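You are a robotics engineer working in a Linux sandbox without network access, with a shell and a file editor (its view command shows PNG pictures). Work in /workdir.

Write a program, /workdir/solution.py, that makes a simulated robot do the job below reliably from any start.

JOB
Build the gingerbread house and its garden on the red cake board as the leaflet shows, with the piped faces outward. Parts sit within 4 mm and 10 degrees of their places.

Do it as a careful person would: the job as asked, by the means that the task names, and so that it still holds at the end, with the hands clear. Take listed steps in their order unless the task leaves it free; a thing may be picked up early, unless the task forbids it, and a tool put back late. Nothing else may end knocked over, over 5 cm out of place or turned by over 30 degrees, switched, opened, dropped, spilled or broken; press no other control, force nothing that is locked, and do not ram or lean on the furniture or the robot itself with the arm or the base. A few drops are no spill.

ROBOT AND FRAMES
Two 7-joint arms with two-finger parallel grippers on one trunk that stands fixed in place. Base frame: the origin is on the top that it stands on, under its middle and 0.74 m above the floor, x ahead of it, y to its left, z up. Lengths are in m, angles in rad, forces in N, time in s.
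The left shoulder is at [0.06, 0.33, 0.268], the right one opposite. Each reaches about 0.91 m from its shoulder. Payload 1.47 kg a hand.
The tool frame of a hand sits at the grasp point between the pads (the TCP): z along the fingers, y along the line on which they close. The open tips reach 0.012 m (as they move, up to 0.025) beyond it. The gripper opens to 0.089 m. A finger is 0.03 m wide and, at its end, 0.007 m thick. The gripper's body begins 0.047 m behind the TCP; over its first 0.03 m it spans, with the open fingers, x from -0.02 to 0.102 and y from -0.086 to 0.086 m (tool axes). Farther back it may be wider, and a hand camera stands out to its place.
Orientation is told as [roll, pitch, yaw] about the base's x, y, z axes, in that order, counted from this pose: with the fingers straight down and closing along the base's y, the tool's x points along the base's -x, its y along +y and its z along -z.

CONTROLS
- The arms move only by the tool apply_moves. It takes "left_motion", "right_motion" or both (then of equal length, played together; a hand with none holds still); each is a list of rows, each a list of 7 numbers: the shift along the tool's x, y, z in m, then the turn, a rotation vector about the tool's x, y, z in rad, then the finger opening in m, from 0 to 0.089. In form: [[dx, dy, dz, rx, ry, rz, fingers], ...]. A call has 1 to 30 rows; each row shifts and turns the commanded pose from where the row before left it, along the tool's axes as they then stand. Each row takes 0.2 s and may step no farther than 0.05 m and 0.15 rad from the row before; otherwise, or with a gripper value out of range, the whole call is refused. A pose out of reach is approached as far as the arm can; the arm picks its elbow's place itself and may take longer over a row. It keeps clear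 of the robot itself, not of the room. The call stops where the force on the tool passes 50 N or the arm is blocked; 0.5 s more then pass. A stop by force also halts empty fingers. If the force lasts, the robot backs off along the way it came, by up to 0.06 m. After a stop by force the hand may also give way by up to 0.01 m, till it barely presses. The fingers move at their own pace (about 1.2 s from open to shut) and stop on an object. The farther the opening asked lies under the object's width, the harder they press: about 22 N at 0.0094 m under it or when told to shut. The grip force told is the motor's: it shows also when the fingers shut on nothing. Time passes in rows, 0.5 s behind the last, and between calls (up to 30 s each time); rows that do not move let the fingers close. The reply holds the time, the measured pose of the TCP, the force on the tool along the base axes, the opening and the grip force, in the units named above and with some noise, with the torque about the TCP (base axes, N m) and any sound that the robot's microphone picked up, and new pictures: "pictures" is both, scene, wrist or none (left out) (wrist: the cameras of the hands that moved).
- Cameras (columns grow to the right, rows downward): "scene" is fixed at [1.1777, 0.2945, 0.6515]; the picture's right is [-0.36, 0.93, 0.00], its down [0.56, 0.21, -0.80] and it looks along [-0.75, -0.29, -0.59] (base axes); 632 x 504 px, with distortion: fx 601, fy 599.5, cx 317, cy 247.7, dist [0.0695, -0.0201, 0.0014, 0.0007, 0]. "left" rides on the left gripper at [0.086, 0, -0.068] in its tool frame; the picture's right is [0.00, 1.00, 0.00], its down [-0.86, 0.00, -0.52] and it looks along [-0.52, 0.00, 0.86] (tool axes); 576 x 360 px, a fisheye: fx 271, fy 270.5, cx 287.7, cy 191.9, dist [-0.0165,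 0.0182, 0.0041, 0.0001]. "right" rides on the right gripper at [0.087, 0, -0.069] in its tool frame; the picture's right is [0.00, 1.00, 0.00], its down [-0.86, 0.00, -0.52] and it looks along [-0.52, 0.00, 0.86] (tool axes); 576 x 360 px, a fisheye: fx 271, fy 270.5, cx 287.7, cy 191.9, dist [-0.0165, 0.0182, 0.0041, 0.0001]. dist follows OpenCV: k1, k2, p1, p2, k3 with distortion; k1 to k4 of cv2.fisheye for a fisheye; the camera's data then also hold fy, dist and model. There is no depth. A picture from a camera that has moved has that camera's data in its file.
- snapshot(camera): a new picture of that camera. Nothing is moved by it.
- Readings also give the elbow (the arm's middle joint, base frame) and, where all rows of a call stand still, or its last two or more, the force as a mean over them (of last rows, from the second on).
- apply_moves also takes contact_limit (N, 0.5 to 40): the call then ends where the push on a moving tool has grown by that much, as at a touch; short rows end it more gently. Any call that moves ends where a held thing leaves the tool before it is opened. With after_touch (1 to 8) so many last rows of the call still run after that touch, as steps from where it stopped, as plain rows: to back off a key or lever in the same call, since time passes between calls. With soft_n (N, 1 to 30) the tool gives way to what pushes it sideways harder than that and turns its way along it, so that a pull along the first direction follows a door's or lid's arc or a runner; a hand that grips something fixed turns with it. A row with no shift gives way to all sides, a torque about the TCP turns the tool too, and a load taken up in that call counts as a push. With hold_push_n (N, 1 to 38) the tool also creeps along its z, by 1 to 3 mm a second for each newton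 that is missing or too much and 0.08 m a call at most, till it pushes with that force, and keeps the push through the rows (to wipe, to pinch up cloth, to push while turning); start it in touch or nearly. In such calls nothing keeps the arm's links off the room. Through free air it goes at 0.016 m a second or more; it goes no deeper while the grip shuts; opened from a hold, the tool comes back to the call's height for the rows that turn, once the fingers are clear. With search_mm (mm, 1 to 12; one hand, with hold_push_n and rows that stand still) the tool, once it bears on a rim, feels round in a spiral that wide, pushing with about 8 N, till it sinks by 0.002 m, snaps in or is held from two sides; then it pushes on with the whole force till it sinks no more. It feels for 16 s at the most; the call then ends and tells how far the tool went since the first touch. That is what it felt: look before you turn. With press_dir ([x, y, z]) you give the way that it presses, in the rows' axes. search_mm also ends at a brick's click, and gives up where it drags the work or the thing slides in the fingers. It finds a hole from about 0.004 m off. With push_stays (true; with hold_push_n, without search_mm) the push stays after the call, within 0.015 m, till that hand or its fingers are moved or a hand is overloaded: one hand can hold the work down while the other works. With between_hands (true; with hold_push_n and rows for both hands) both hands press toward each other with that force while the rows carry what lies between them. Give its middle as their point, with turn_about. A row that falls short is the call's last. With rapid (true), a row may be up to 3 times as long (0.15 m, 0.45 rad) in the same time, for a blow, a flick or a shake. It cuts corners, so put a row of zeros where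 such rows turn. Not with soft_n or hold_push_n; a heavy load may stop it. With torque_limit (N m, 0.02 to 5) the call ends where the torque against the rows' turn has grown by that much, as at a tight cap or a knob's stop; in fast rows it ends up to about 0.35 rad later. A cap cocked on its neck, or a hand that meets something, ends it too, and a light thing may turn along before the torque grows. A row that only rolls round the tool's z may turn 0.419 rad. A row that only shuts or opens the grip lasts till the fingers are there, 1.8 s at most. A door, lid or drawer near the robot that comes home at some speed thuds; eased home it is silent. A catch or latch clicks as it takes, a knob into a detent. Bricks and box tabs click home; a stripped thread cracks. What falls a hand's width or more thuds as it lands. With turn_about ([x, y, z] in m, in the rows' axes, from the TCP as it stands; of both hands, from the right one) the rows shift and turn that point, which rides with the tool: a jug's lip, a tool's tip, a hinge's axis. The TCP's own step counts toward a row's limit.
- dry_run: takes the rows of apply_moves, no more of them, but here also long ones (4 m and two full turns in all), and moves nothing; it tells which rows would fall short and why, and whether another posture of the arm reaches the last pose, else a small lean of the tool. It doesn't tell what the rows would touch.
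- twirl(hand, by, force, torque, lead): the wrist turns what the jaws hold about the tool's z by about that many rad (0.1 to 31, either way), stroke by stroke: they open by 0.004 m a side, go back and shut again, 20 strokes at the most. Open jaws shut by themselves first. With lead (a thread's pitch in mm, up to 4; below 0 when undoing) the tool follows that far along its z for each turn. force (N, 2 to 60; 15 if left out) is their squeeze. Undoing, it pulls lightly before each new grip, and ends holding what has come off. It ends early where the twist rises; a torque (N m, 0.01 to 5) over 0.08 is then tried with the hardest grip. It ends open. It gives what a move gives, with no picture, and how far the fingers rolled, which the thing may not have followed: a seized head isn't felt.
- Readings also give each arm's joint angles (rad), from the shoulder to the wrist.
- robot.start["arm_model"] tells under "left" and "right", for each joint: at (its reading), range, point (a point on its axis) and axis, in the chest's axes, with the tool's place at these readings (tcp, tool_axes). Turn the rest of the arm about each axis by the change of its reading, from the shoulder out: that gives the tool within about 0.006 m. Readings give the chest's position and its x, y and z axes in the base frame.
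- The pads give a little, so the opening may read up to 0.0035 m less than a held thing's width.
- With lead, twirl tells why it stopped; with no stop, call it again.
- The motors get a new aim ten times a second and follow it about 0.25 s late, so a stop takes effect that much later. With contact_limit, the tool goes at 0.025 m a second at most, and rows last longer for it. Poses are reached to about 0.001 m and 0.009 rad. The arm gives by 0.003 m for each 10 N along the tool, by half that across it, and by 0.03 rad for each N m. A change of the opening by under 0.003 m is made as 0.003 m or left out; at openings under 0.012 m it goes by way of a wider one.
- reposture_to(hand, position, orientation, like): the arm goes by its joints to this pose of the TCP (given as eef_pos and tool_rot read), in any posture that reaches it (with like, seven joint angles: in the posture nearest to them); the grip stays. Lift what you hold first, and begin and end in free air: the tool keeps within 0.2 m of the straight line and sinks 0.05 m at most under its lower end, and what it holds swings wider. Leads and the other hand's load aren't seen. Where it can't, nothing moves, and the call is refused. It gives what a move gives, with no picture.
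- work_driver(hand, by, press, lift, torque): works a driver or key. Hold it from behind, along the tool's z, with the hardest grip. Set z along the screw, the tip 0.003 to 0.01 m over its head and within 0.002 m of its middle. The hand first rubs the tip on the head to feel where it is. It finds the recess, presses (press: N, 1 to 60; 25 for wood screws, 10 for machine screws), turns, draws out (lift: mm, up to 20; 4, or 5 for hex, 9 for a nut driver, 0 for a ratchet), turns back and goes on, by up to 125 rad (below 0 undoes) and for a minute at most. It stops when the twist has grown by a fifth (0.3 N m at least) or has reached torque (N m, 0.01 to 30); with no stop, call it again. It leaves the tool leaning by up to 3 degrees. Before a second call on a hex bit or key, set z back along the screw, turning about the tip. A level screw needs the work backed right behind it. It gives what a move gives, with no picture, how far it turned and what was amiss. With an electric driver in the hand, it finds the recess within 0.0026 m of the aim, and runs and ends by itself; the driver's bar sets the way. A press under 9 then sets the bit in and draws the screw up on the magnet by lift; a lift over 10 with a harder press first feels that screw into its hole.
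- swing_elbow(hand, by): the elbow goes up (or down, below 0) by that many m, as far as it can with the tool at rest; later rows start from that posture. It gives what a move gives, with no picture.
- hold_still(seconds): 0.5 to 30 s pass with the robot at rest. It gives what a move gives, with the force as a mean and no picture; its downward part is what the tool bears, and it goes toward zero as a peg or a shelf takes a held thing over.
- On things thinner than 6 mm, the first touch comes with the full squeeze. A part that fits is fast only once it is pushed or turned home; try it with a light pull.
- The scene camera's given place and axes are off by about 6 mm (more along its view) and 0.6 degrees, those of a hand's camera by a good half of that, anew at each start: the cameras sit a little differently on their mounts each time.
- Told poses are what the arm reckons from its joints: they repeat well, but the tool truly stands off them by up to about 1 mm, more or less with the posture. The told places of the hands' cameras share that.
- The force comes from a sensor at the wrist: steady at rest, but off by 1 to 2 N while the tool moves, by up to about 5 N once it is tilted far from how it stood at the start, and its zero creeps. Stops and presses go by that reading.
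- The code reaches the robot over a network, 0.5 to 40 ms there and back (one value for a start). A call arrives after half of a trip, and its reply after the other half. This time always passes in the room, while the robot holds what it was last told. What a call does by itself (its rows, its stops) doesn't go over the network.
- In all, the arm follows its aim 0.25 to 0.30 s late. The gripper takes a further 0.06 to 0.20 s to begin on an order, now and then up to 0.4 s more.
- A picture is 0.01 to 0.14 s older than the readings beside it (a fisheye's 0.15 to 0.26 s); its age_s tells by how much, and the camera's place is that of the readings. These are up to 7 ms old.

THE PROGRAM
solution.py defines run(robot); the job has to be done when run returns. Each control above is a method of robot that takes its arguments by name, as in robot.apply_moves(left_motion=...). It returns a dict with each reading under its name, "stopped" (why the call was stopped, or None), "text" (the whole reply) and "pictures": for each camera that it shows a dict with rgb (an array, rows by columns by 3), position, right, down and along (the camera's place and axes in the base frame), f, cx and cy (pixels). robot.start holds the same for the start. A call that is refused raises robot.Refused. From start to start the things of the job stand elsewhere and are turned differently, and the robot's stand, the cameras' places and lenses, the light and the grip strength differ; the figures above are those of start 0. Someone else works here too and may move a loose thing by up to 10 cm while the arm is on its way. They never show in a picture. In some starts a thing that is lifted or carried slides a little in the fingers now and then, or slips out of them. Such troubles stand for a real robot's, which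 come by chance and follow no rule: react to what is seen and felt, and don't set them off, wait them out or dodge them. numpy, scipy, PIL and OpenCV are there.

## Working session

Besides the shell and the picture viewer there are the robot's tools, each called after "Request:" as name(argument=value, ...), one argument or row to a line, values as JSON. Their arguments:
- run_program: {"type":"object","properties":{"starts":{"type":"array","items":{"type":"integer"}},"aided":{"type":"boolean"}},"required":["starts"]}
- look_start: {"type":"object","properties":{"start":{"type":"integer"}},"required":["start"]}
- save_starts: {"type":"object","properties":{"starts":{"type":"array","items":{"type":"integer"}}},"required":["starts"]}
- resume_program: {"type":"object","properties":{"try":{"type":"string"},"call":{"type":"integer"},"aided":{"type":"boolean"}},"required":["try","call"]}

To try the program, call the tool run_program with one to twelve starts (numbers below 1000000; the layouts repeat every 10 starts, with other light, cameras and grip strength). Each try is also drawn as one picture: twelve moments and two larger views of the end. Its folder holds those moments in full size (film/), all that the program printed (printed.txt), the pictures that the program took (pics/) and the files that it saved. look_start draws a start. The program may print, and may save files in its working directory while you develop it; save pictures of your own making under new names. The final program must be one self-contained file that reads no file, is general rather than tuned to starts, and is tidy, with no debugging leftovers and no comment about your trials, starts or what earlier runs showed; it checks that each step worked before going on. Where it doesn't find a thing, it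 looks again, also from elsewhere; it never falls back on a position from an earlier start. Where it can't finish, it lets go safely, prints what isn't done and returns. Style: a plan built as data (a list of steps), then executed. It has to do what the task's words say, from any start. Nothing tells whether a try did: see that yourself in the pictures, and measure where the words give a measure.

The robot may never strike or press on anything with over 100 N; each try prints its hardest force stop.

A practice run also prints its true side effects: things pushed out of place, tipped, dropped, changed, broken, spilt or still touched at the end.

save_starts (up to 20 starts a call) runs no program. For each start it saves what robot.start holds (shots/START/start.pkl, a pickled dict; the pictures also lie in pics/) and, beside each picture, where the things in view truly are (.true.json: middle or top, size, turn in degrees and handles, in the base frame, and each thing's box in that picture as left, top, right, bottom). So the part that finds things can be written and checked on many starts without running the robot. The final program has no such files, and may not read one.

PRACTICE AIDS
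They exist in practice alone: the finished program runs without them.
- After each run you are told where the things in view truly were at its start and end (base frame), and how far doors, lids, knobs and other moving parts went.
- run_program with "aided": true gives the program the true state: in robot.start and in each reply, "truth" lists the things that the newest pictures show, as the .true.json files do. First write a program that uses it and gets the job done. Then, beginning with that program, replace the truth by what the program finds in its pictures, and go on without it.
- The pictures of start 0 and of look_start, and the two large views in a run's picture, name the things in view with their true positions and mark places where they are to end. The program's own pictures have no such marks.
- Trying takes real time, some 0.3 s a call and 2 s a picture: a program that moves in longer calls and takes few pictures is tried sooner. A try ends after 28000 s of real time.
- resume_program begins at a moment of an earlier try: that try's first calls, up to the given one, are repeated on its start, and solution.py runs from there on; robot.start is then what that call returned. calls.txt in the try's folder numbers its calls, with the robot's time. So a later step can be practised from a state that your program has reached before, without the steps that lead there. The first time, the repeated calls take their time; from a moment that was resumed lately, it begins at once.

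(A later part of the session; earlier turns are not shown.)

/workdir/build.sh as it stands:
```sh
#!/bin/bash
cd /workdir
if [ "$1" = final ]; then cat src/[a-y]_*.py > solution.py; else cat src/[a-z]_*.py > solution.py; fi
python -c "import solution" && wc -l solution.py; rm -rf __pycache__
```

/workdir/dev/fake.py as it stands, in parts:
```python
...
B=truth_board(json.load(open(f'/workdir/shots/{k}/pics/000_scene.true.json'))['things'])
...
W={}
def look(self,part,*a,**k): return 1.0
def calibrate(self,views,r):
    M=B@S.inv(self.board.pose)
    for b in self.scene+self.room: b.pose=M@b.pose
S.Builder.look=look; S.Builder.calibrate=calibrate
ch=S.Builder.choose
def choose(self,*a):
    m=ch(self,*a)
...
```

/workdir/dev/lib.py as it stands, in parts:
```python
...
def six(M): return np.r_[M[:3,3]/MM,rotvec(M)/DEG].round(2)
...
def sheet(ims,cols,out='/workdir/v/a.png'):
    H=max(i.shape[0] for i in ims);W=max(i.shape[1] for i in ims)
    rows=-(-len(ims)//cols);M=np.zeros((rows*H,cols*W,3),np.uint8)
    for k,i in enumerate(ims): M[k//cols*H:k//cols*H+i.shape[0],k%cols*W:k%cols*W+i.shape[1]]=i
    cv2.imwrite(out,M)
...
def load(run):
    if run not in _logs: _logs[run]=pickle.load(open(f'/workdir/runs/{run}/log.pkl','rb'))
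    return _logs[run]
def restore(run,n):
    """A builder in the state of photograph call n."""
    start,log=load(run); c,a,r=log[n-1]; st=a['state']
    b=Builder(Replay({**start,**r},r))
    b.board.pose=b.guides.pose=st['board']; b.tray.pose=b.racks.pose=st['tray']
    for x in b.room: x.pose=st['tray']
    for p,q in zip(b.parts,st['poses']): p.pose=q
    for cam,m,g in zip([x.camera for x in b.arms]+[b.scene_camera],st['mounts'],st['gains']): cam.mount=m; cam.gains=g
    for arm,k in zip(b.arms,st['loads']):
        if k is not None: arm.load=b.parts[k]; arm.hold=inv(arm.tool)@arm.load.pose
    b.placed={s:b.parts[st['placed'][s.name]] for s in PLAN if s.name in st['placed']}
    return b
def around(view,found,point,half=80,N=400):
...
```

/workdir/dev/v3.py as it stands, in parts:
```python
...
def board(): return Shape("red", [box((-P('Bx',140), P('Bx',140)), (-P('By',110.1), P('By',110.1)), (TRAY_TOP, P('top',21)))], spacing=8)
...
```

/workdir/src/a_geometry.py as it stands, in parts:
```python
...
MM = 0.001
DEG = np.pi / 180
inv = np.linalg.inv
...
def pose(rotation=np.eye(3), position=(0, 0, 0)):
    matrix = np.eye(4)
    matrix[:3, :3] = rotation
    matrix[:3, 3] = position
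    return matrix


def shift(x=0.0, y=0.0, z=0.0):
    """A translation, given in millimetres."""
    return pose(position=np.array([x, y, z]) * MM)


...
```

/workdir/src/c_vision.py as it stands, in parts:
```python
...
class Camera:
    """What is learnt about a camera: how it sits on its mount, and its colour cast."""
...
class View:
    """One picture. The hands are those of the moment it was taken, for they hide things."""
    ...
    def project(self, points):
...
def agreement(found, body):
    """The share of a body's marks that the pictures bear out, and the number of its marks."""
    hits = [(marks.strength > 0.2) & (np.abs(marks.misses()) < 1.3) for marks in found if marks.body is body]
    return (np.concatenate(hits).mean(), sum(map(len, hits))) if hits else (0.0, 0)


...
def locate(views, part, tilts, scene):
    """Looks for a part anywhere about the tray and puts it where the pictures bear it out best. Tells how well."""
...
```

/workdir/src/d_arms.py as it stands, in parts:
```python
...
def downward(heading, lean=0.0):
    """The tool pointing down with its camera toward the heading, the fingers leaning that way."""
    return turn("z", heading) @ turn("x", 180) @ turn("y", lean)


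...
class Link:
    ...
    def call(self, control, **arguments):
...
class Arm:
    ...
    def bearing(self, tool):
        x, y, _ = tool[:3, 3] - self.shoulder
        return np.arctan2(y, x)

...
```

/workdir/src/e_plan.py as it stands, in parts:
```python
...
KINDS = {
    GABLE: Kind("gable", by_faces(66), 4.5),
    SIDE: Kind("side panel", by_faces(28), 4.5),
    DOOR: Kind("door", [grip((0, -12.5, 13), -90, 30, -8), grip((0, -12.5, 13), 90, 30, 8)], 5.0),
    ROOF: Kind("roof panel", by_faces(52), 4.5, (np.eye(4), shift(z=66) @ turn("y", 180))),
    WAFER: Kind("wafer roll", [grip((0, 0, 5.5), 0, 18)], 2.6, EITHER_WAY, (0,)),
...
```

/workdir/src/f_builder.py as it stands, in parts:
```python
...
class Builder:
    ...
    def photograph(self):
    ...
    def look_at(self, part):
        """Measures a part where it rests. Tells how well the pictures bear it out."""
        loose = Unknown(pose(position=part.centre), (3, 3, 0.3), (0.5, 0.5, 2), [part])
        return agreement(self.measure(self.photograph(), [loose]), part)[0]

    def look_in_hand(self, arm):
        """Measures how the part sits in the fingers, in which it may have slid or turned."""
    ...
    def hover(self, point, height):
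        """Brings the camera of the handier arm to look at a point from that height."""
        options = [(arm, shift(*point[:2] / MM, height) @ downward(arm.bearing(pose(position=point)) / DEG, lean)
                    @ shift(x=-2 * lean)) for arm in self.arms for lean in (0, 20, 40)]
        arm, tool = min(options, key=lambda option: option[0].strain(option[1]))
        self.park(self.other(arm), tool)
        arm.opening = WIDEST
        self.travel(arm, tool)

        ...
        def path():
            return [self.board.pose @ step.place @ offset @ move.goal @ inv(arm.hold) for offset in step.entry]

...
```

```bash
cd /workdir && cat > dev/sub.py <<'E'
def sub(f,a,b,n=1):
    import glob
    f=glob.glob(f'/workdir/src/{f}_*.py')[0] if len(f)==1 else f
    s=open(f).read(); assert a in s,(f,a); open(f,'w').write(s.replace(a,b) if n==0 else s.replace(a,b,n))
def cut(f,a,b,new):
    """replaces from a up to (not including) b"""
    import glob
    f=glob.glob(f'/workdir/src/{f}_*.py')[0] if len(f)==1 else f
    s=open(f).read(); i=s.index(a); j=s.index(b,i+1) if b else len(s); open(f,'w').write(s[:i]+new+s[j:])
E
cd dev && python - <<'E'
from sub import *
sub('f','''downward(arm.bearing(pose(position=point)) / DEG, lean)
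                    @ shift(x=-2 * lean)) for arm''','''downward(arm.bearing(pose(position=point)) / DEG, lean))
                   for arm''')
cut('fake.py','def look(','ch=S.Builder.choose','''def calibrate(self,views,r):
    M=B@S.inv(self.board.pose)
    for b in self.scene: b.pose=M@b.pose
S.Builder.look_at=S.Builder.look_in_hand=lambda *a:1.0; S.Builder.calibrate=calibrate; S.Builder.inspect=lambda *a:None
S.Arm.gripping=True
''')
sub('lib.py',"for x in b.room: x.pose=st['tray']","for x in b.room: x.pose=st['tray']")
E
../build.sh; nproc; for k in 0 7; do python fake.py $k; grep "STEP\|move\|HITCH\|Error" /tmp/log.txt | cut -c13- | paste - - | sed 's/  */ /g' | cut -c1-130; tail -1 /tmp/log.txt; done
cat > e6.py <<'E'
from lib import *
b=restore('011_start2',73); part=b.parts[5]; views=b.photograph()
for vs in (views,views[2:]):
    keep=part.pose; t=time.time(); print(locate(vs,part,(0,90),b.scene),six(inv(b.board.pose)@part.pose),time.time()-t); part.pose=keep
b=restore('011_start2',29); views=b.photograph()
for part in b.parts:
    keep=part.pose; part.pose=shift(z=900)@keep;t=time.time(); print(KINDS[part.shape].name,round(locate(views,part,KINDS[part.shape].tilts,b.scene),2),six(inv(keep)@part.pose),round(time.time()-t,1)); part.pose=keep
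E
python e6.py
```

```text
1268 solution.py
2
real 7 cpu 8
 STEP front gable	 move right [ 0. 0. 90.7 180. 0. 0. ] [0. 0. 0. 0. 0. 0.]
 STEP back gable	 move left [ 0. 0. 90.7 180. 0. 0. ] [0. 0. 0. 0. 0. 0.]
 STEP left side panel	 move right [ 0. 0. 52.7 180. 0. 0. ] [0. 0. 0. 0. 0. 0.]
 STEP right side panel	 move left [ -0. -0. 52.7 0. 180. 0. ] [0. 0. 0. 0. 0. 0.]
 STEP door	 move left [ 0. -15.9 37.4 -123.1 123.1 8.6] [0. 0. 0. 0. 0. 0.]
 STEP right roof panel	 move left [ -0. -0. 76.7 0. 180. 0. ] [0. 0. 0. 0. 0. 0.]
 STEP left roof panel	 move left [ 0. 0. 76.7 180. 0. 0. ] [0. 0. 0. 0. 0. 0.]
 STEP wafer roll on the ridge	 move right [ 0. 0. 30.5 180. 0. 0. ] [0. 0. 0. 0. 0. 0.]
 STEP left forked tree	 move left [ 0. 0. 60.1 127.3 -127.3 -0. ] [0. 0. 0. 0. 0. 0.]
 STEP right forked tree	 move left [ 0. 0. 60.1 127.3 -127.3 -0. ] [0. 0. 0. 0. 0. 0.]
 STEP left pointed tree	 move left [ 0. -0. 72.8 127.3 -127.3 -0. ] [ 0. 0. 0. -0. -0. -180.]
 STEP right pointed tree	 move left [ 0. 6.4 71.9 119.3 -119.3 15.7] [ 0. 0. 0. -0. -0. -180.]
 STEP left fence	 move right [ 0. 0. 31.8 127.3 -127.3 -0. ] [0. 0. 0. 0. 0. 0.]
 STEP right fence	 move left [ 0. 0. 31.8 127.3 -127.3 -0. ] [0. 0. 0. 0. 0. 0.]
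 STEP back left drop	 move right [ 0. -0. 32.5 127.3 -127.3 -0. ] [0. 0. 0. 0. 0. 0.]
 STEP back right drop	 move left [-12.5 0. 35.1 173.9 0. 46.6] [ 0. 0. 0. 0. 0. 45.]
 STEP front left drop	 move right [ 0. -0. 32.5 127.3 -127.3 -0. ] [0. 0. 0. 0. 0. 0.]
 STEP front right drop	 move left [ -4.6 4.6 34.6 159.8 -66.2 21. ] [ 0. 0. 0. 0. 0. 45.]
[273  508.1] PLACED front right drop [-0. -0. -0.  0.  0.  0.]
real 7 cpu 8
 STEP front gable	 move left [ 0. 0. 90.7 180. 0. 0. ] [0. 0. 0. 0. 0. 0.]
 STEP back gable	 move left [ 0. 0. 90.7 180. 0. 0. ] [0. 0. 0. 0. 0. 0.]
 STEP left side panel	 move left [ 0. 0. 52.7 180. 0. 0. ] [0. 0. 0. 0. 0. 0.]
 STEP right side panel	 move left [ -0. -0. 52.7 0. 180. 0. ] [0. 0. 0. 0. 0. 0.]
 STEP door	 move left [ 0. -15.9 37.4 -123.1 123.1 8.6] [0. 0. 0. 0. 0. 0.]
 STEP right roof panel	 move left [ -0. -0. 76.7 0. 180. 0. ] [0. 0. 0. 0. 0. 0.]
 STEP left roof panel	 move left [ 0. 0. 76.7 180. 0. 0. ] [0. 0. 0. 0. 0. 0.]
 STEP wafer roll on the ridge	 move right [ 0. 0. 30.5 180. 0. 0. ] [0. 0. 0. 0. 0. 0.]
 STEP left forked tree	 move left [ 0. 0. 60.1 127.3 -127.3 -0. ] [0. 0. 0. 0. 0. 0.]
 STEP right forked tree	 move left [ 0. 0. 60.1 127.3 -127.3 -0. ] [0. 0. 0. 0. 0. 0.]
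 STEP left pointed tree	 move left [ 0. 0. 72.8 127.3 -127.3 -0. ] [0. 0. 0. 0. 0. 0.]
 STEP right pointed tree	 move left [ 0. 0. 72.8 127.3 -127.3 -0. ] [0. 0. 0. 0. 0. 0.]
 STEP left fence	 move right [ -0. 0. 31.8 127.3 127.3 0. ] [0. 0. 0. 0. 0. 0.]
 STEP right fence	 move left [ 0. -0. 31.8 127.3 -127.3 -0. ] [0. 0. 0. 0. 0. 0.]
 STEP back left drop	 move right [ 0. -0. 32.5 127.3 -127.3 -0. ] [0. 0. 0. 0. 0. 0.]
 STEP back right drop	 move left [ 0. -0. 32.5 127.3 -127.3 -0. ] [0. 0. 0. 0. 0. 0.]
 STEP front left drop	 move right [ 0. -0. 32.5 127.3 -127.3 -0. ] [0. 0. 0. 0. 0. 0.]
 STEP front right drop	 move left [ 0. 6.5 34.6 119.3 -119.3 15.7] [0. 0. 0. 0. 0. 0.]
[272  506.4] PLACED front right drop [ 0. -0. -0.  0.  0.  0.]
0.9838709677419355 [ 332.24 -162.5     9.28    0.4    -0.21  -54.14] 0.45542001724243164
1.0 [ 332.44 -162.33   10.01    0.03   -0.21  -32.11] 0.11073589324951172
door 0.54 [ 13.27  -5.56   0.42   1.07  -1.02 -59.1 ] 1.4
wafer roll 0.8 [ 0.26 -0.5  -0.33 -0.19 -0.02  0.22] 0.3
purple drop 0.57 [ 3.26 -1.7   0.97 -0.12  0.3  -2.67] 0.3
yellow drop 0.51 [ 3.99  8.47  0.98 -0.15 -1.6  -5.54] 0.3
purple drop 0.42 [ -0.48  -0.47  -0.51   2.25   0.17 -40.56] 0.2
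yellow drop 0.51 [ -0.19   0.63  -0.34   0.18  -0.19 -32.8 ] 0.4
gable 0.85 [-0.31 -0.05  0.22  0.04  0.24  0.27] 1.0
roof panel 0.64 [-2.57  2.21 -2.58  0.19  0.47  0.2 ] 1.0
side panel 0.79 [   2.95   -2.09    2.16    0.7    -0.68 -179.83] 0.9
forked tree 0.48 [ 8.89  1.15  0.47  0.87 -9.07 -8.6 ] 0.6
pointed tree 0.53 [-1.68  0.58 -0.99  0.25  1.88 -0.03] 0.7
fence 0.78 [ 2.15  0.22  2.11  1.02 -1.87 -0.11] 1.1
gable 0.48 [  8.59 -52.04  -1.04   1.21   1.03  -0.69] 1.0
roof panel 0.95 [ -1.91  10.   -12.86  -0.15  -0.55  -0.75] 0.9
side panel 0.84 [28.37 74.93 -2.14 -4.11  2.1   3.53] 0.9
forked tree 0.79 [ 0.32  9.55 -9.41  1.82 -0.22 -2.53] 0.6
pointed tree 0.78 [-0.54  7.47 -9.14  1.   -0.27 -2.84] 0.7
fence 0.69 [ 0.09 -0.02  0.19 -0.61 -0.28 -0.39] 0.9
```

Request:
run_program(
  starts=[0,2,3,7],
  aided=true,
)

```text
start 0: the program ran to its end; ended at 251 s after 123 calls; force stops 0; side effects: wg door is still touched; picture: runs/013_start0/film.png
truly, at the start (base frame, m): red cake board middle [0.458, 0.094, 0.02], turned 45.0 degrees; gingerbread gable middle [0.217, 0.004, 0.058], turned 45.0 degrees; gingerbread gable middle [0.552, 0.334, 0.058], turned 45.0 degrees; gingerbread roof panel middle [0.262, -0.042, 0.043], turned 45.0 degrees; gingerbread roof panel middle [0.597, 0.288, 0.043], turned 45.0 degrees; gingerbread side panel middle [0.329, -0.067, 0.036], turned 45.0 degrees; gingerbread side panel middle [0.621, 0.22, 0.036], turned 45.0 degrees; chocolate door middle [0.187, -0.116, 0.033], turned 45.0 degrees; forked tree biscuit middle [0.258, -0.137, 0.043], turned 45.0 degrees; pointed tree biscuit middle [0.311, -0.177, 0.052], turned 45.0 degrees; gingerbread fence middle [0.378, -0.11, 0.026], turned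 45.0 degrees; forked tree biscuit middle [0.693, 0.29, 0.043], turned 45.0 degrees; pointed tree biscuit middle [0.731, 0.237, 0.052], turned 45.0 degrees; gingerbread fence middle [0.663, 0.17, 0.026], turned 45.0 degrees; wafer roll middle [0.573, -0.023, 0.019], turned -45.0 degrees; yellow fruit drop middle [0.431, -0.149, 0.021], turned 45.0 degrees
truly, at the end (base frame, m): red cake board middle [0.458, 0.094, 0.02], turned 45.0 degrees; gingerbread gable middle [0.458, 0.094, 0.07], turned 44.0 degrees; gingerbread gable middle [0.399, 0.155, 0.07], turned -136.0 degrees; gingerbread roof panel middle [0.262, -0.042, 0.043], turned 45.0 degrees; gingerbread roof panel middle [0.597, 0.288, 0.043], turned 45.0 degrees; gingerbread side panel middle [0.395, 0.093, 0.048], turned -45.0 degrees; gingerbread side panel middle [0.462, 0.156, 0.048], turned 134.0 degrees; chocolate door middle [0.471, 0.082, 0.06], turned 45.0 degrees; forked tree biscuit middle [0.258, -0.137, 0.043], turned 45.0 degrees; pointed tree biscuit middle [0.311, -0.177, 0.052], turned 45.0 degrees; gingerbread fence middle [0.378, -0.11, 0.026], turned 45.0 degrees; forked tree biscuit middle [0.693, 0.29, 0.043], turned 45.0 degrees; pointed tree biscuit middle [0.731, 0.237, 0.052], turned 45.0 degrees; gingerbread fence middle [0.663, 0.17, 0.026], turned 45.0 degrees; wafer roll middle [0.573, -0.023, 0.019], turned -45.0 degrees; yellow fruit drop middle [0.431, -0.149, 0.021], turned 45.0 degrees
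HITCH 123 put the part cannot be made out in the fingers
ution.py", line 984, in look_in_hand
    raise Hitch("the part cannot be made out in the fingers")
<run_path>.Hitch: the part cannot be made out in the fingers

real 267 cpu 16

start 2: the program ran to its end; ended at 223 s after 114 calls; force stops 0; side effects: none; picture: runs/013_start2/film.png
truly, at the start (base frame, m): red cake board middle [0.414, 0.028, 0.02], turned 47.0 degrees; gingerbread gable middle [0.177, -0.073, 0.058], turned 47.0 degrees; gingerbread gable middle [0.498, 0.271, 0.058], turned 47.0 degrees; gingerbread roof panel middle [0.225, -0.117, 0.043], turned 47.0 degrees; gingerbread roof panel middle [0.545, 0.227, 0.043], turned 47.0 degrees; gingerbread side panel middle [0.293, -0.139, 0.036], turned 47.0 degrees; gingerbread side panel middle [0.572, 0.161, 0.036], turned 47.0 degrees; chocolate door middle [0.154, -0.194, 0.033], turned 47.0 degrees; forked tree biscuit middle [0.225, -0.213, 0.043], turned 47.0 degrees; pointed tree biscuit middle [0.279, -0.25, 0.052], turned 47.0 degrees; gingerbread fence middle [0.344, -0.18, 0.026], turned 47.0 degrees; forked tree biscuit middle [0.64, 0.234, 0.043], turned 47.0 degrees; pointed tree biscuit middle [0.681, 0.182, 0.052], turned 47.0 degrees; gingerbread fence middle [0.617, 0.113, 0.026], turned 47.0 degrees; wafer roll middle [0.535, -0.085, 0.019], turned -43.0 degrees; yellow fruit drop middle [0.398, -0.217, 0.021], turned 47.0 degrees
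truly, at the end (base frame, m): red cake board middle [0.414, 0.027, 0.02], turned 47.0 degrees; gingerbread gable middle [0.414, 0.026, 0.07], turned 47.0 degrees; gingerbread gable middle [0.351, 0.085, 0.07], turned -132.0 degrees; gingerbread roof panel middle [0.225, -0.117, 0.043], turned 47.0 degrees; gingerbread roof panel middle [0.545, 0.227, 0.043], turned 47.0 degrees; gingerbread side panel middle [0.351, 0.021, 0.048], turned -43.0 degrees; gingerbread side panel middle [0.415, 0.089, 0.048], turned 137.0 degrees; chocolate door middle [0.154, -0.194, 0.033], turned 47.0 degrees; forked tree biscuit middle [0.225, -0.213, 0.043], turned 47.0 degrees; pointed tree biscuit middle [0.279, -0.25, 0.052], turned 47.0 degrees; gingerbread fence middle [0.344, -0.18, 0.026], turned 47.0 degrees; forked tree biscuit middle [0.64, 0.234, 0.043], turned 47.0 degrees; pointed tree biscuit middle [0.681, 0.182, 0.052], turned 47.0 degrees; gingerbread fence middle [0.617, 0.113, 0.026], turned 47.0 degrees; wafer roll middle [0.535, -0.085, 0.019], turned -43.0 degrees; yellow fruit drop middle [0.398, -0.217, 0.021], turned 47.0 degrees
HITCH 114 choose no hand can bring the part to its place
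  File "solution.py", line 1098, in choose
    raise Hitch("no hand can bring the part to its place")
<run_path>.Hitch: no hand can bring the part to its place

real 237 cpu 14

start 3: the program ran to its end; ended at 241 s after 117 calls; force stops 0; side effects: wg door is still touched; picture: runs/013_start3/film.png
truly, at the start (base frame, m): red cake board middle [0.42, 0.032, 0.02], turned 44.0 degrees; gingerbread gable middle [0.179, -0.057, 0.058], turned 44.0 degrees; gingerbread gable middle [0.515, 0.271, 0.058], turned 44.0 degrees; gingerbread roof panel middle [0.224, -0.103, 0.043], turned 44.0 degrees; gingerbread roof panel middle [0.561, 0.225, 0.043], turned 44.0 degrees; gingerbread side panel middle [0.291, -0.129, 0.036], turned 44.0 degrees; gingerbread side panel middle [0.584, 0.157, 0.036], turned 44.0 degrees; chocolate door middle [0.149, -0.177, 0.033], turned 44.0 degrees; forked tree biscuit middle [0.219, -0.199, 0.043], turned 44.0 degrees; pointed tree biscuit middle [0.272, -0.238, 0.052], turned 44.0 degrees; gingerbread fence middle [0.34, -0.172, 0.026], turned 44.0 degrees; forked tree biscuit middle [0.656, 0.227, 0.043], turned 44.0 degrees; pointed tree biscuit middle [0.694, 0.173, 0.052], turned 44.0 degrees; gingerbread fence middle [0.626, 0.107, 0.026], turned 44.0 degrees; wafer roll middle [0.535, -0.086, 0.019], turned -46.0 degrees; yellow fruit drop middle [0.392, -0.212, 0.021], turned 44.0 degrees
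truly, at the end (base frame, m): red cake board middle [0.421, 0.032, 0.02], turned 44.0 degrees; gingerbread gable middle [0.421, 0.032, 0.07], turned 44.0 degrees; gingerbread gable middle [0.361, 0.093, 0.07], turned -136.0 degrees; gingerbread roof panel middle [0.224, -0.103, 0.043], turned 44.0 degrees; gingerbread roof panel middle [0.561, 0.225, 0.043], turned 44.0 degrees; gingerbread side panel middle [0.359, 0.03, 0.048], turned -46.0 degrees; gingerbread side panel middle [0.425, 0.094, 0.048], turned 134.0 degrees; chocolate door middle [0.433, 0.019, 0.061], turned 45.0 degrees; forked tree biscuit middle [0.219, -0.199, 0.043], turned 44.0 degrees; pointed tree biscuit middle [0.272, -0.238, 0.052], turned 44.0 degrees; gingerbread fence middle [0.34, -0.172, 0.026], turned 44.0 degrees; forked tree biscuit middle [0.656, 0.227, 0.043], turned 44.0 degrees; pointed tree biscuit middle [0.694, 0.173, 0.052], turned 44.0 degrees; gingerbread fence middle [0.626, 0.107, 0.026], turned 44.0 degrees; wafer roll middle [0.535, -0.086, 0.019], turned -46.0 degrees; yellow fruit drop middle [0.392, -0.212, 0.021], turned 44.0 degrees
HITCH 117 put the part cannot be made out in the fingers
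ution.py", line 984, in look_in_hand
    raise Hitch("the part cannot be made out in the fingers")
<run_path>.Hitch: the part cannot be made out in the fingers

real 255 cpu 16

start 7: the program ran to its end; ended at 161 s after 80 calls; force stops 0; side effects: none; picture: runs/013_start7/film.png
truly, at the start (base frame, m): red cake board middle [0.391, 0.023, 0.02], turned 43.0 degrees; gingerbread gable middle [0.148, -0.06, 0.058], turned 43.0 degrees; gingerbread gable middle [0.491, 0.26, 0.058], turned 43.0 degrees; gingerbread roof panel middle [0.192, -0.108, 0.043], turned 43.0 degrees; gingerbread roof panel middle [0.536, 0.213, 0.043], turned 43.0 degrees; gingerbread side panel middle [0.259, -0.135, 0.036], turned 43.0 degrees; gingerbread side panel middle [0.558, 0.145, 0.036], turned 43.0 degrees; chocolate door middle [0.115, -0.179, 0.033], turned 43.0 degrees; forked tree biscuit middle [0.185, -0.203, 0.043], turned 43.0 degrees; pointed tree biscuit middle [0.237, -0.244, 0.052], turned 43.0 degrees; gingerbread fence middle [0.307, -0.179, 0.026], turned 43.0 degrees; forked tree biscuit middle [0.631, 0.213, 0.043], turned 43.0 degrees; pointed tree biscuit middle [0.668, 0.159, 0.052], turned 43.0 degrees; gingerbread fence middle [0.599, 0.094, 0.026], turned 43.0 degrees; wafer roll middle [0.504, -0.097, 0.019], turned -47.0 degrees; yellow fruit drop middle [0.358, -0.22, 0.021], turned 43.0 degrees
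truly, at the end (base frame, m): red cake board middle [0.391, 0.023, 0.02], turned 43.0 degrees; gingerbread gable middle [0.348, -0.015, 0.085], turned 43.0 degrees; gingerbread gable middle [0.334, 0.085, 0.07], turned -137.0 degrees; gingerbread roof panel middle [0.192, -0.108, 0.043], turned 43.0 degrees; gingerbread roof panel middle [0.536, 0.213, 0.043], turned 43.0 degrees; gingerbread side panel middle [0.259, -0.135, 0.036], turned 43.0 degrees; gingerbread side panel middle [0.558, 0.145, 0.036], turned 43.0 degrees; chocolate door middle [0.115, -0.179, 0.033], turned 43.0 degrees; forked tree biscuit middle [0.185, -0.203, 0.043], turned 43.0 degrees; pointed tree biscuit middle [0.237, -0.244, 0.052], turned 43.0 degrees; gingerbread fence middle [0.307, -0.179, 0.026], turned 43.0 degrees; forked tree biscuit middle [0.631, 0.213, 0.043], turned 43.0 degrees; pointed tree biscuit middle [0.668, 0.159, 0.052], turned 43.0 degrees; gingerbread fence middle [0.599, 0.094, 0.026], turned 43.0 degrees; wafer roll middle [0.504, -0.097, 0.019], turned -47.0 degrees; yellow fruit drop middle [0.358, -0.22, 0.021], turned 43.0 degrees
HITCH 76 pick the hand was held up on its way
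, np.array(SEARCH_SPOTS) * MM)]:
                                                                    ^^^^^^^^^^^^
NameError: name 'SEARCH_SPOTS' is not defined

real 161 cpu 10
```

```bash
cd /workdir && sed -n '/SURVEY/,/HITCH/p' runs/013_start7/log.txt | sed 's/  */ /g; s/apply //' | cut -c1-250 | tail -42; ./lg 013_start2 "STEP door"; cat runs/013_start2/log.txt | grep dry | cut -c1-400
```

```text
[ 42 88.8] fit 0.2 s [ 0.3 -0.3 0. ] [-0.4 -0.2 -0.2] [0.1 0.1 0. ] [-0.6 -0.2 0. 0.3 0.2 -0. ] | white:0.55/58,0.88/626,0.93/813 gable:0.87/127,0.89/47,0.86/155
[ 43 91.7] l 10 c3 [-235.5 105. 100.2] q [ 0.5 -0. 0.8 2.5 0. 0.7 2.1] F [-0.3 0.3 0.2] w 20.8 0.1 
[ 44 92.8] l 1 [-235.5 105. 100.1] q [ 0.5 -0. 0.8 2.5 0. 0.7 2.1] F [-0.5 0.2 0.2] w 6.8 11.9 
[ 45 93.7] l 1 [-235.5 105. 100.1] q [ 0.5 -0. 0.8 2.5 0. 0.7 2.1] F [-0.5 -0.1 0.3] w 6.8 11.5 
[ 46 94.8] l 3 [-235.3 105.5 114. ] q [ 0.5 -0.1 0.8 2.5 0.1 0.7 2. ] F [-0.7 -0. -0.5] w 6.8 12.2 
[ 47 99.0] l 17 [ 0.2 0.1 185.4] q [ 0.3 -0. 0.5 2.2 0. 1. 1.5] F [-0.4 -0. 0. ] w 6.8 12.2 
[ 48 99.9] swing l 0 [ -0.1 0.5 185.1] q [ 0.3 -0. 0.5 2.2 0. 1. 1.5] F [-0.8 0. -0.1] w 6.8 11.6 {'left hand out of reach, approached as far as the arm can': 'row 1'}
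[ 49 102.9] l 12 c3 [ -0. 0.5 127.7] q [ 0.3 0.1 0.5 2.3 -0.1 0.8 1.5] F [-0.4 0.3 -0.4] w 6.8 12.3 
[ 50 103.7] fit 0.3 s [ 0.1 -0.1 -0.2] [-0.4 -0.2 -0.1] [0.1 0. 0. ] [ 0. -0.5 0.3 0.2 0.3 -0.3] | white:0.84/749,0.90/541,0.94/689 gable:0.65/108,0.68/149,0.91/163
[ 51 105.8] l 6 c4 [ 0.3 -0.8 112.9] q [ 0.3 0.1 0.5 2.3 -0.1 0.8 1.6] F [-0.6 -0.1 0.2] w 6.8 12.0 
[ 52 107.0] l 1 [ 0.3 -0.8 113. ] q [ 0.3 0.1 0.5 2.3 -0.1 0.8 1.6] F [-0.4 -0. 0.7] w 12.8 0.0 
[ 53 107.8] l 1 [ 0.4 -0.7 112.9] q [ 0.3 0.1 0.5 2.3 -0.1 0.8 1.6] F [-0.5 0.1 0.7] w 12.8 0.1 
[ 54 110.0] l 8 [ 0.5 -0.8 155.9] q [ 0.3 0. 0.5 2.2 -0. 0.9 1.5] F [-0.6 0.1 -0.1] w 12.8 0.0 
[ 55 113.4] l 9 [249.7 50. 171. ] q [-0.1 0.2 0.2 1.9 0.2 1.2 0.9] F [-0.6 0.1 -0.4] w 88.4 0.1 
[ 56 114.2] fit 0.3 s [-0.3 -0. -0.2] [-0.4 -0.1 -0.2] [0.1 0.1 0.1] [ 0. 0.3 -0.7 0.4 0. -0.1] | white:0.80/678,0.92/536,0.96/681 gable:0.94/79,0.72/149,0.86/167
[ 56 114.2] INSPECT gab:0.82/395/0.8/0
[ 56 114.2] PLACED front gable [ 0.2 0.2 -0.7 0.3 -0.2 -0.1]
[ 56 114.2] STEP back gable
[ 57 114.2] move left [ 0. 0. 90.7 180. 0. 0. ] [0. 0. 0. 0. 0. 0.]
[ 58 115.8] l 3 [234.7 105.5 143.8] q [-0. 0. 0.2 2.3 0. 0.8 0.9] F [-0.3 -0.5 -0.3] w 20.4 0.1 
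[ 59 116.6] fit 0.2 s [-0.2 0.2 -0.1] [-0.5 -0.3 -0.1] [0.1 0.1 0.1] [-0.3 0.1 0. 0.3 0.3 -0.2] | white:0.81/275,0.91/536,0.96/682 gable:0.94/126,0.84/61,0.95/153
[ 60 119.5] l 10 c3 [234.6 104.4 100.4] q [-0. 0.1 0.2 2.3 -0. 0.7 0.9] F [-0.6 -0.1 -0.1] w 20.4 0.1 
[ 61 121.2] l 1 [234.6 104.4 100.2] q [-0. 0.1 0.2 2.3 -0. 0.7 0.9] F [-0.4 -0. -0.1] w 6.0 25.6 
[ 62 122.0] l 1 [234.6 104.4 100.2] q [-0. 0.1 0.2 2.3 -0. 0.7 0.9] F [-0.3 -0.2 -0.1] w 6.0 25.7 
[ 63 123.2] l 3 [234.1 104.8 114.1] q [-0. 0.1 0.2 2.3 -0. 0.8 0.9] F [-0.3 0.1 -0.2] w 6.0 24.6 
[ 64 129.5] l 28 [ 0.1 84.6 186.2] q [ 0.5 -0.3 0.2 2.5 0.1 1. -1.7] F [-0.7 0.1 -0.2] w 6.0 25.2 
[ 65 132.5] l 12 c3 [ 0.8 84.1 127.1] q [ 0.5 -0.2 0.2 2.6 0. 0.8 -1.7] F [-0.5 0.5 0. ] w 6.0 25.5 
[ 66 133.3] fit 0.4 s [-0.2 -0. -0.2] [-0.4 -0.2 -0.2] [0.1 0.1 0. ] [-0.5 -0.3 0.2 -0.7 0.1 -0.2] | white:0.59/543,0.93/530,0.97/663 gable:0.64/95,0.79/52,0.87/127
[ 67 135.6] l 6 c4 [ -0.2 84.6 117.6] q [ 0.5 -0.2 0.2 2.6 0. 0.7 -1.7] F [-1.1 0.5 0.4] w 6.0 25.1 TOUCH row 6 
[ 68 136.8] l 3 [ 0. 85.6 116.3] q [ 0.5 -0.2 0.2 2.6 0.1 0.7 -1.7] F [-2.6 0.2 0.4] w 6.0 25.5 
[ 69 138.0] l 3 c4 [ -0.6 86.1 112.7] q [ 0.5 -0.2 0.2 2.6 0. 0.7 -1.7] F [-1.5 0.6 -0.1] w 6.0 25.9 
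[ 70 139.2] l 1 [ -0.3 85.7 112.5] q [ 0.5 -0.2 0.2 2.6 0. 0.7 -1.7] F [-0.8 0.2 0.2] w 12.8 0.0 
[ 71 140.0] l 1 [ -0.3 85.7 112.5] q [ 0.5 -0.2 0.2 2.6 0. 0.7 -1.7] F [-0.7 0.3 0.2] w 12.8 0.1 
[ 72 142.2] l 8 [ -0.8 85.8 155.9] q [ 0.5 -0.3 0.2 2.5 0.1 0.8 -1.7] F [-0.4 0.4 -0.1] w 12.8 0.1 
[ 73 148.0] l 26 [250.4 49.7 170.3] q [ 0.2 0.2 -0. 1.9 0.2 1.2 0.8] F [-0.8 0.6 -0.2] w 88.4 0.1 
[ 74 148.8] fit 0.5 s [-0.2 -0.1 -0.2] [-0.4 -0.1 -0.2] [0.1 0.1 0.1] [ 0.1 0. -0.1 0. 0. 0. ] | white:0.76/637,0.93/532,0.97/670 gable:0.95/79,0.80/129,0.84/164
[ 74 148.8] INSPECT gab:0.85/372/0.8/0 gab:0.80/288/0.4/1
[ 74 148.8] PLACED back gable [ 0.1 -0.2 -0.3 -0.5 -0.2 0.3]
[ 74 148.8] STEP left side panel
[ 75 148.8] move left [ 0. 0. 52.7 180. 0. 0. ] [0. 0. 0. 0. 0. 0.]
[ 76 153.0] l 15 [-194.5 -22.8 102. ] q [ 0.8 0.3 0.4 2.1 -0.1 0.8 2. ] F [-0.7 0.3 -0.1] w 21.6 0.2 stopped in row 15 (left hand): the held thing left the tool; the commanded pose is now the measured one 
[ 76 153.0] HITCH in pick the hand was held up on its way
[109 215.9] STEP door
[110 219.9] r 11 [-400.1 -399.8 180.6] F [-0.3 0. 0.3] w 88.5 0.0 
[111 220.8] swing r 0 [-400.2 -399.9 180.6] F [-0.3 -0.4 0.1] w 88.5 0.1 {'right hand out of reach, approached as far as the arm can': 'row 1'}
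[112 222.9] repos r 0 [-400.1 -399.9 180.7] F [-0.1 -0.2 0. ] w 88.5 0.0 
[113 222.9] dry left hand would fall short: row 2, 3, 4 (row 2: the arm would meet the other arm; short by 0.009 m and 0.017 rad; another posture of the arm reaches the last pose)
[114 222.9] dry left hand would fall short: row 6, 8 (row 6: the arm would meet the other arm; short by 0.006 m and 0.052 rad; another posture of the arm reaches the last pose)
[114 222.9] HITCH in choose no hand can bring the part to its place
[113  222.9]    dry left hand would fall short: row 2, 3, 4 (row 2: the arm would meet the other arm; short by 0.009 m and 0.017 rad; another posture of the arm reaches the last pose)
[114  222.9]    dry left hand would fall short: row 6, 8 (row 6: the arm would meet the other arm; short by 0.006 m and 0.052 rad; another posture of the arm reaches the last pose)
```

```bash
cd /workdir/dev && cat > e6.py <<'E'
from lib import *
ims=[]
for k in (0,1,5,6,7,9):
    s=pickle.load(open(f'/workdir/shots/{k}/start.pkl','rb')); v=View(s['pictures']['scene'],Camera())
    im=(255*(s['pictures']['scene']['rgb'][...,::-1]/255.)**.5).astype(np.uint8).copy()
    for x,y,c in((-.2,-.4,(0,255,0)),(0.15,-.7,(255,255,0))):
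        P=v.project(np.array([(x,y,z) for z in (-.74,0,.1,.2,.3,.4,.5)])).round().astype(np.int32)
        for p in P: cv2.circle(im,tuple(p.tolist()),2,c,-1)
    ims.append(im[:420,:330])
sheet(ims,3)
E
python e6.py
```

```text
(no output)
```

View /workdir/v/a.png

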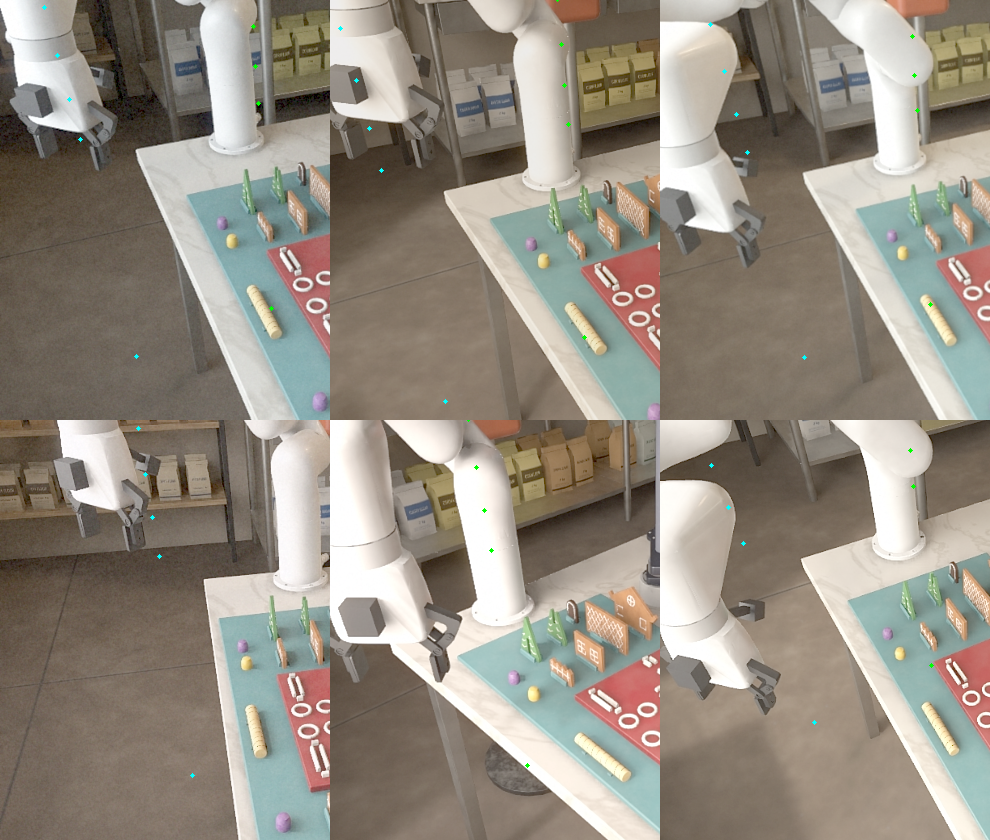

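```bash
cd /workdir/dev && cat > show.py <<'E'
# show.py run:call[:part index] ... : refit as look_in_hand / look_at does and draw the marks
from lib import *
import lib
ims=[]; N=int(os.environ.get('N',400)); out='/workdir/v/a.png'
if os.path.exists(out): os.remove(out)
for arg in sys.argv[1:]:
    run,n,*k=arg.split(':'); b=restore(run,int(n)); F=[]; f0=lib.fit
    def spy(v,*a):
        r=f0(v,*a); F[:]=[v,r]; return r
    lib.fit=spy
    if k: part=b.parts[int(k[0])]; b.look_at(part)
    else:
        arm=[a for a in b.arms if a.load][0]; part=arm.load; h=arm.hold
        try: b.look_in_hand(arm)
        except Hitch as e: print(e)
        print('hold change',six(arm.hold@inv(h)))
    lib.fit=f0
    print(six(inv(b.board.pose)@part.pose),['%.2f/%d'%agreement([m for m in F[1] if m.view is v],part) for v in F[0]])
    ims+=[around(v,[m for m in F[1] if m.body is part],part.centre,part.shape.radius/MM*1.25+8,N) for v in F[0]]
sheet(ims,3)
E
python show.py 013_start0:123 013_start3:117; grep -h "door\|INSPECT" ../runs/013_start[03]/log.txt | cut -c1-250
```

```text
the part cannot be made out in the fingers
hold change [-4.03  0.13  0.98 -0.16  6.71 -0.03]
[  0.66 -17.59  35.21  -6.69   0.05   0.22] ['0.50/60', '0.50/12', '0.42/12']
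the part cannot be made out in the fingers
hold change [ 1.12 -0.08  8.45 -0.29 -3.77 -0.28]
[ -0.39 -16.14  30.95   3.58  -0.05   0.24] ['0.33/64', '0.22/18', '0.11/9']
[  0    0.0]    fit 0.4 s [14.3 -4.6  0.  -0.   0.   0.3] [-0.1  1.7  2.5 -0.7  0.1 -0.2] [-0.  0. -0.] [-0.  0.  0.] | white:0.93/807 door:0.82/55
[ 37   75.3]    fit 6.0 s [-5.3 -0.1 -0.   0.   0.  -0.1] [ 1.6 -4.  -9.3  0.   0.2  0.2] [ 3.7  1.  -1.  -0.3 -0.1  0.6] [-3.  -2.7  4.2  0.   0.1  0. ] | white:0.83/748,0.92/737,0.86/708,0.45/731,0.96/740,0.91/775,0.30/788,0.83/716,0.79/721,0.86/62
[ 53  113.5]   INSPECT gab:0.87/389/0.4/0
[ 74  151.3]   INSPECT gab:0.87/372/0.4/0 gab:0.91/287/0.3/0
[ 92  185.7]   INSPECT gab:0.87/342/0.4/0 gab:0.90/235/0.8/0 sid:0.76/95/1.8/2
[111  225.5]   INSPECT gab:0.86/321/0.8/0 gab:0.90/229/0.8/0 sid:0.78/95/2.9/3 sid:0.87/119/1.0/1
[111  225.5] STEP door
[116  234.4]    fit 0.2 s [ 0.1 -0.4 -0. ] [-0.5  0.2 -0.3] [0.1 0.2 0.1] [-0.6  0.2 -0.1  0.1  0.1 -0.7] | white:0.90/70,0.93/514,0.94/636 door:0.88/64,0.73/41,0.85/41
[123  251.5]    fit 0.2 s [ 0.2 -0.3  0.3] [-0.5 -0.  -0.1] [0.1 0.2 0. ] [-0.7  0.2  0.4 -0.1  4.7 -0.1] | white:0.94/501,0.93/482,0.93/574 door:0.52/58,0.55/11,0.86/7
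[123  251.5]    fit 0.6 s [ 0. -0.  0.] [-0.  -0.  -0.1] [-0.  0. -0.] [-0.5  0.1  3.6 -0.1  1.7 -0. ] | white:0.94/501,0.93/481,0.93/573 door:0.48/62,0.35/17,0.27/15
[  0    0.0]    fit 0.3 s [ 8.3  3.9  0.  -0.   0.   0.4] [-0.5  0.8  1.3 -0.4  0.4 -0.5] [-0. -0. -0.] [-0.  0.  0.] | white:0.90/854 door:0.67/55
[ 34   74.8]    fit 6.0 s [ 2.4  1.8 -0.  -0.  -0.  -0.3] [ 2.8 -6.   0.4 -0.2  0.3 -0.2] [-1.2 -0.6 -3.3  0.2  0.5 -0.1] [ 0.1  1.3 -0.3  0.   0.2  0.2] | white:0.85/777,0.93/738,0.90/703,0.65/731,0.95/739,0.87/783,0.29/782,0.81/713,0.84/722,0.84/60
[ 51  111.5]   INSPECT gab:0.85/387/0.4/0
[ 69  144.5]   INSPECT gab:0.84/370/0.4/0 gab:0.93/267/1.4/0
[ 87  177.8]   INSPECT gab:0.80/331/0.7/0 gab:0.93/228/1.3/1 sid:0.82/95/1.0/2
[105  215.6]   INSPECT gab:0.85/307/0.4/0 gab:0.92/226/1.5/1 sid:0.82/92/1.5/3 sid:0.75/122/1.2/1
[105  215.6] STEP door
[110  223.9]    fit 0.3 s [-0.3 -0.7 -0.4] [-1.   0.1 -0.1] [-0.1  0.3  0.3] [-0.5  0.1 -0.   0.1  0.  -0.7] | white:0.98/60,0.93/491,0.95/664 door:0.94/64,0.78/40,0.80/35
[117  241.4]    fit 0.3 s [-0.3 -0.4  0.2] [-1.  -0.2  0.1] [-0.1  0.3  0.2] [-0.6  0.1 -0.2 -0.1  4.7 -0.1] | white:0.93/498,0.95/459,0.96/553 door:0.64/59,0.17/12,0.50/4
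[117  241.4]    fit 0.5 s [-0.  0.  0.] [-0.  -0.1 -0. ] [-0.  0.  0.] [-3.  -0.1 11.   0.1 -8.3 -0. ] | white:0.94/494,0.95/458,0.95/552 door:0.38/60,0.13/15,0.11/9
```

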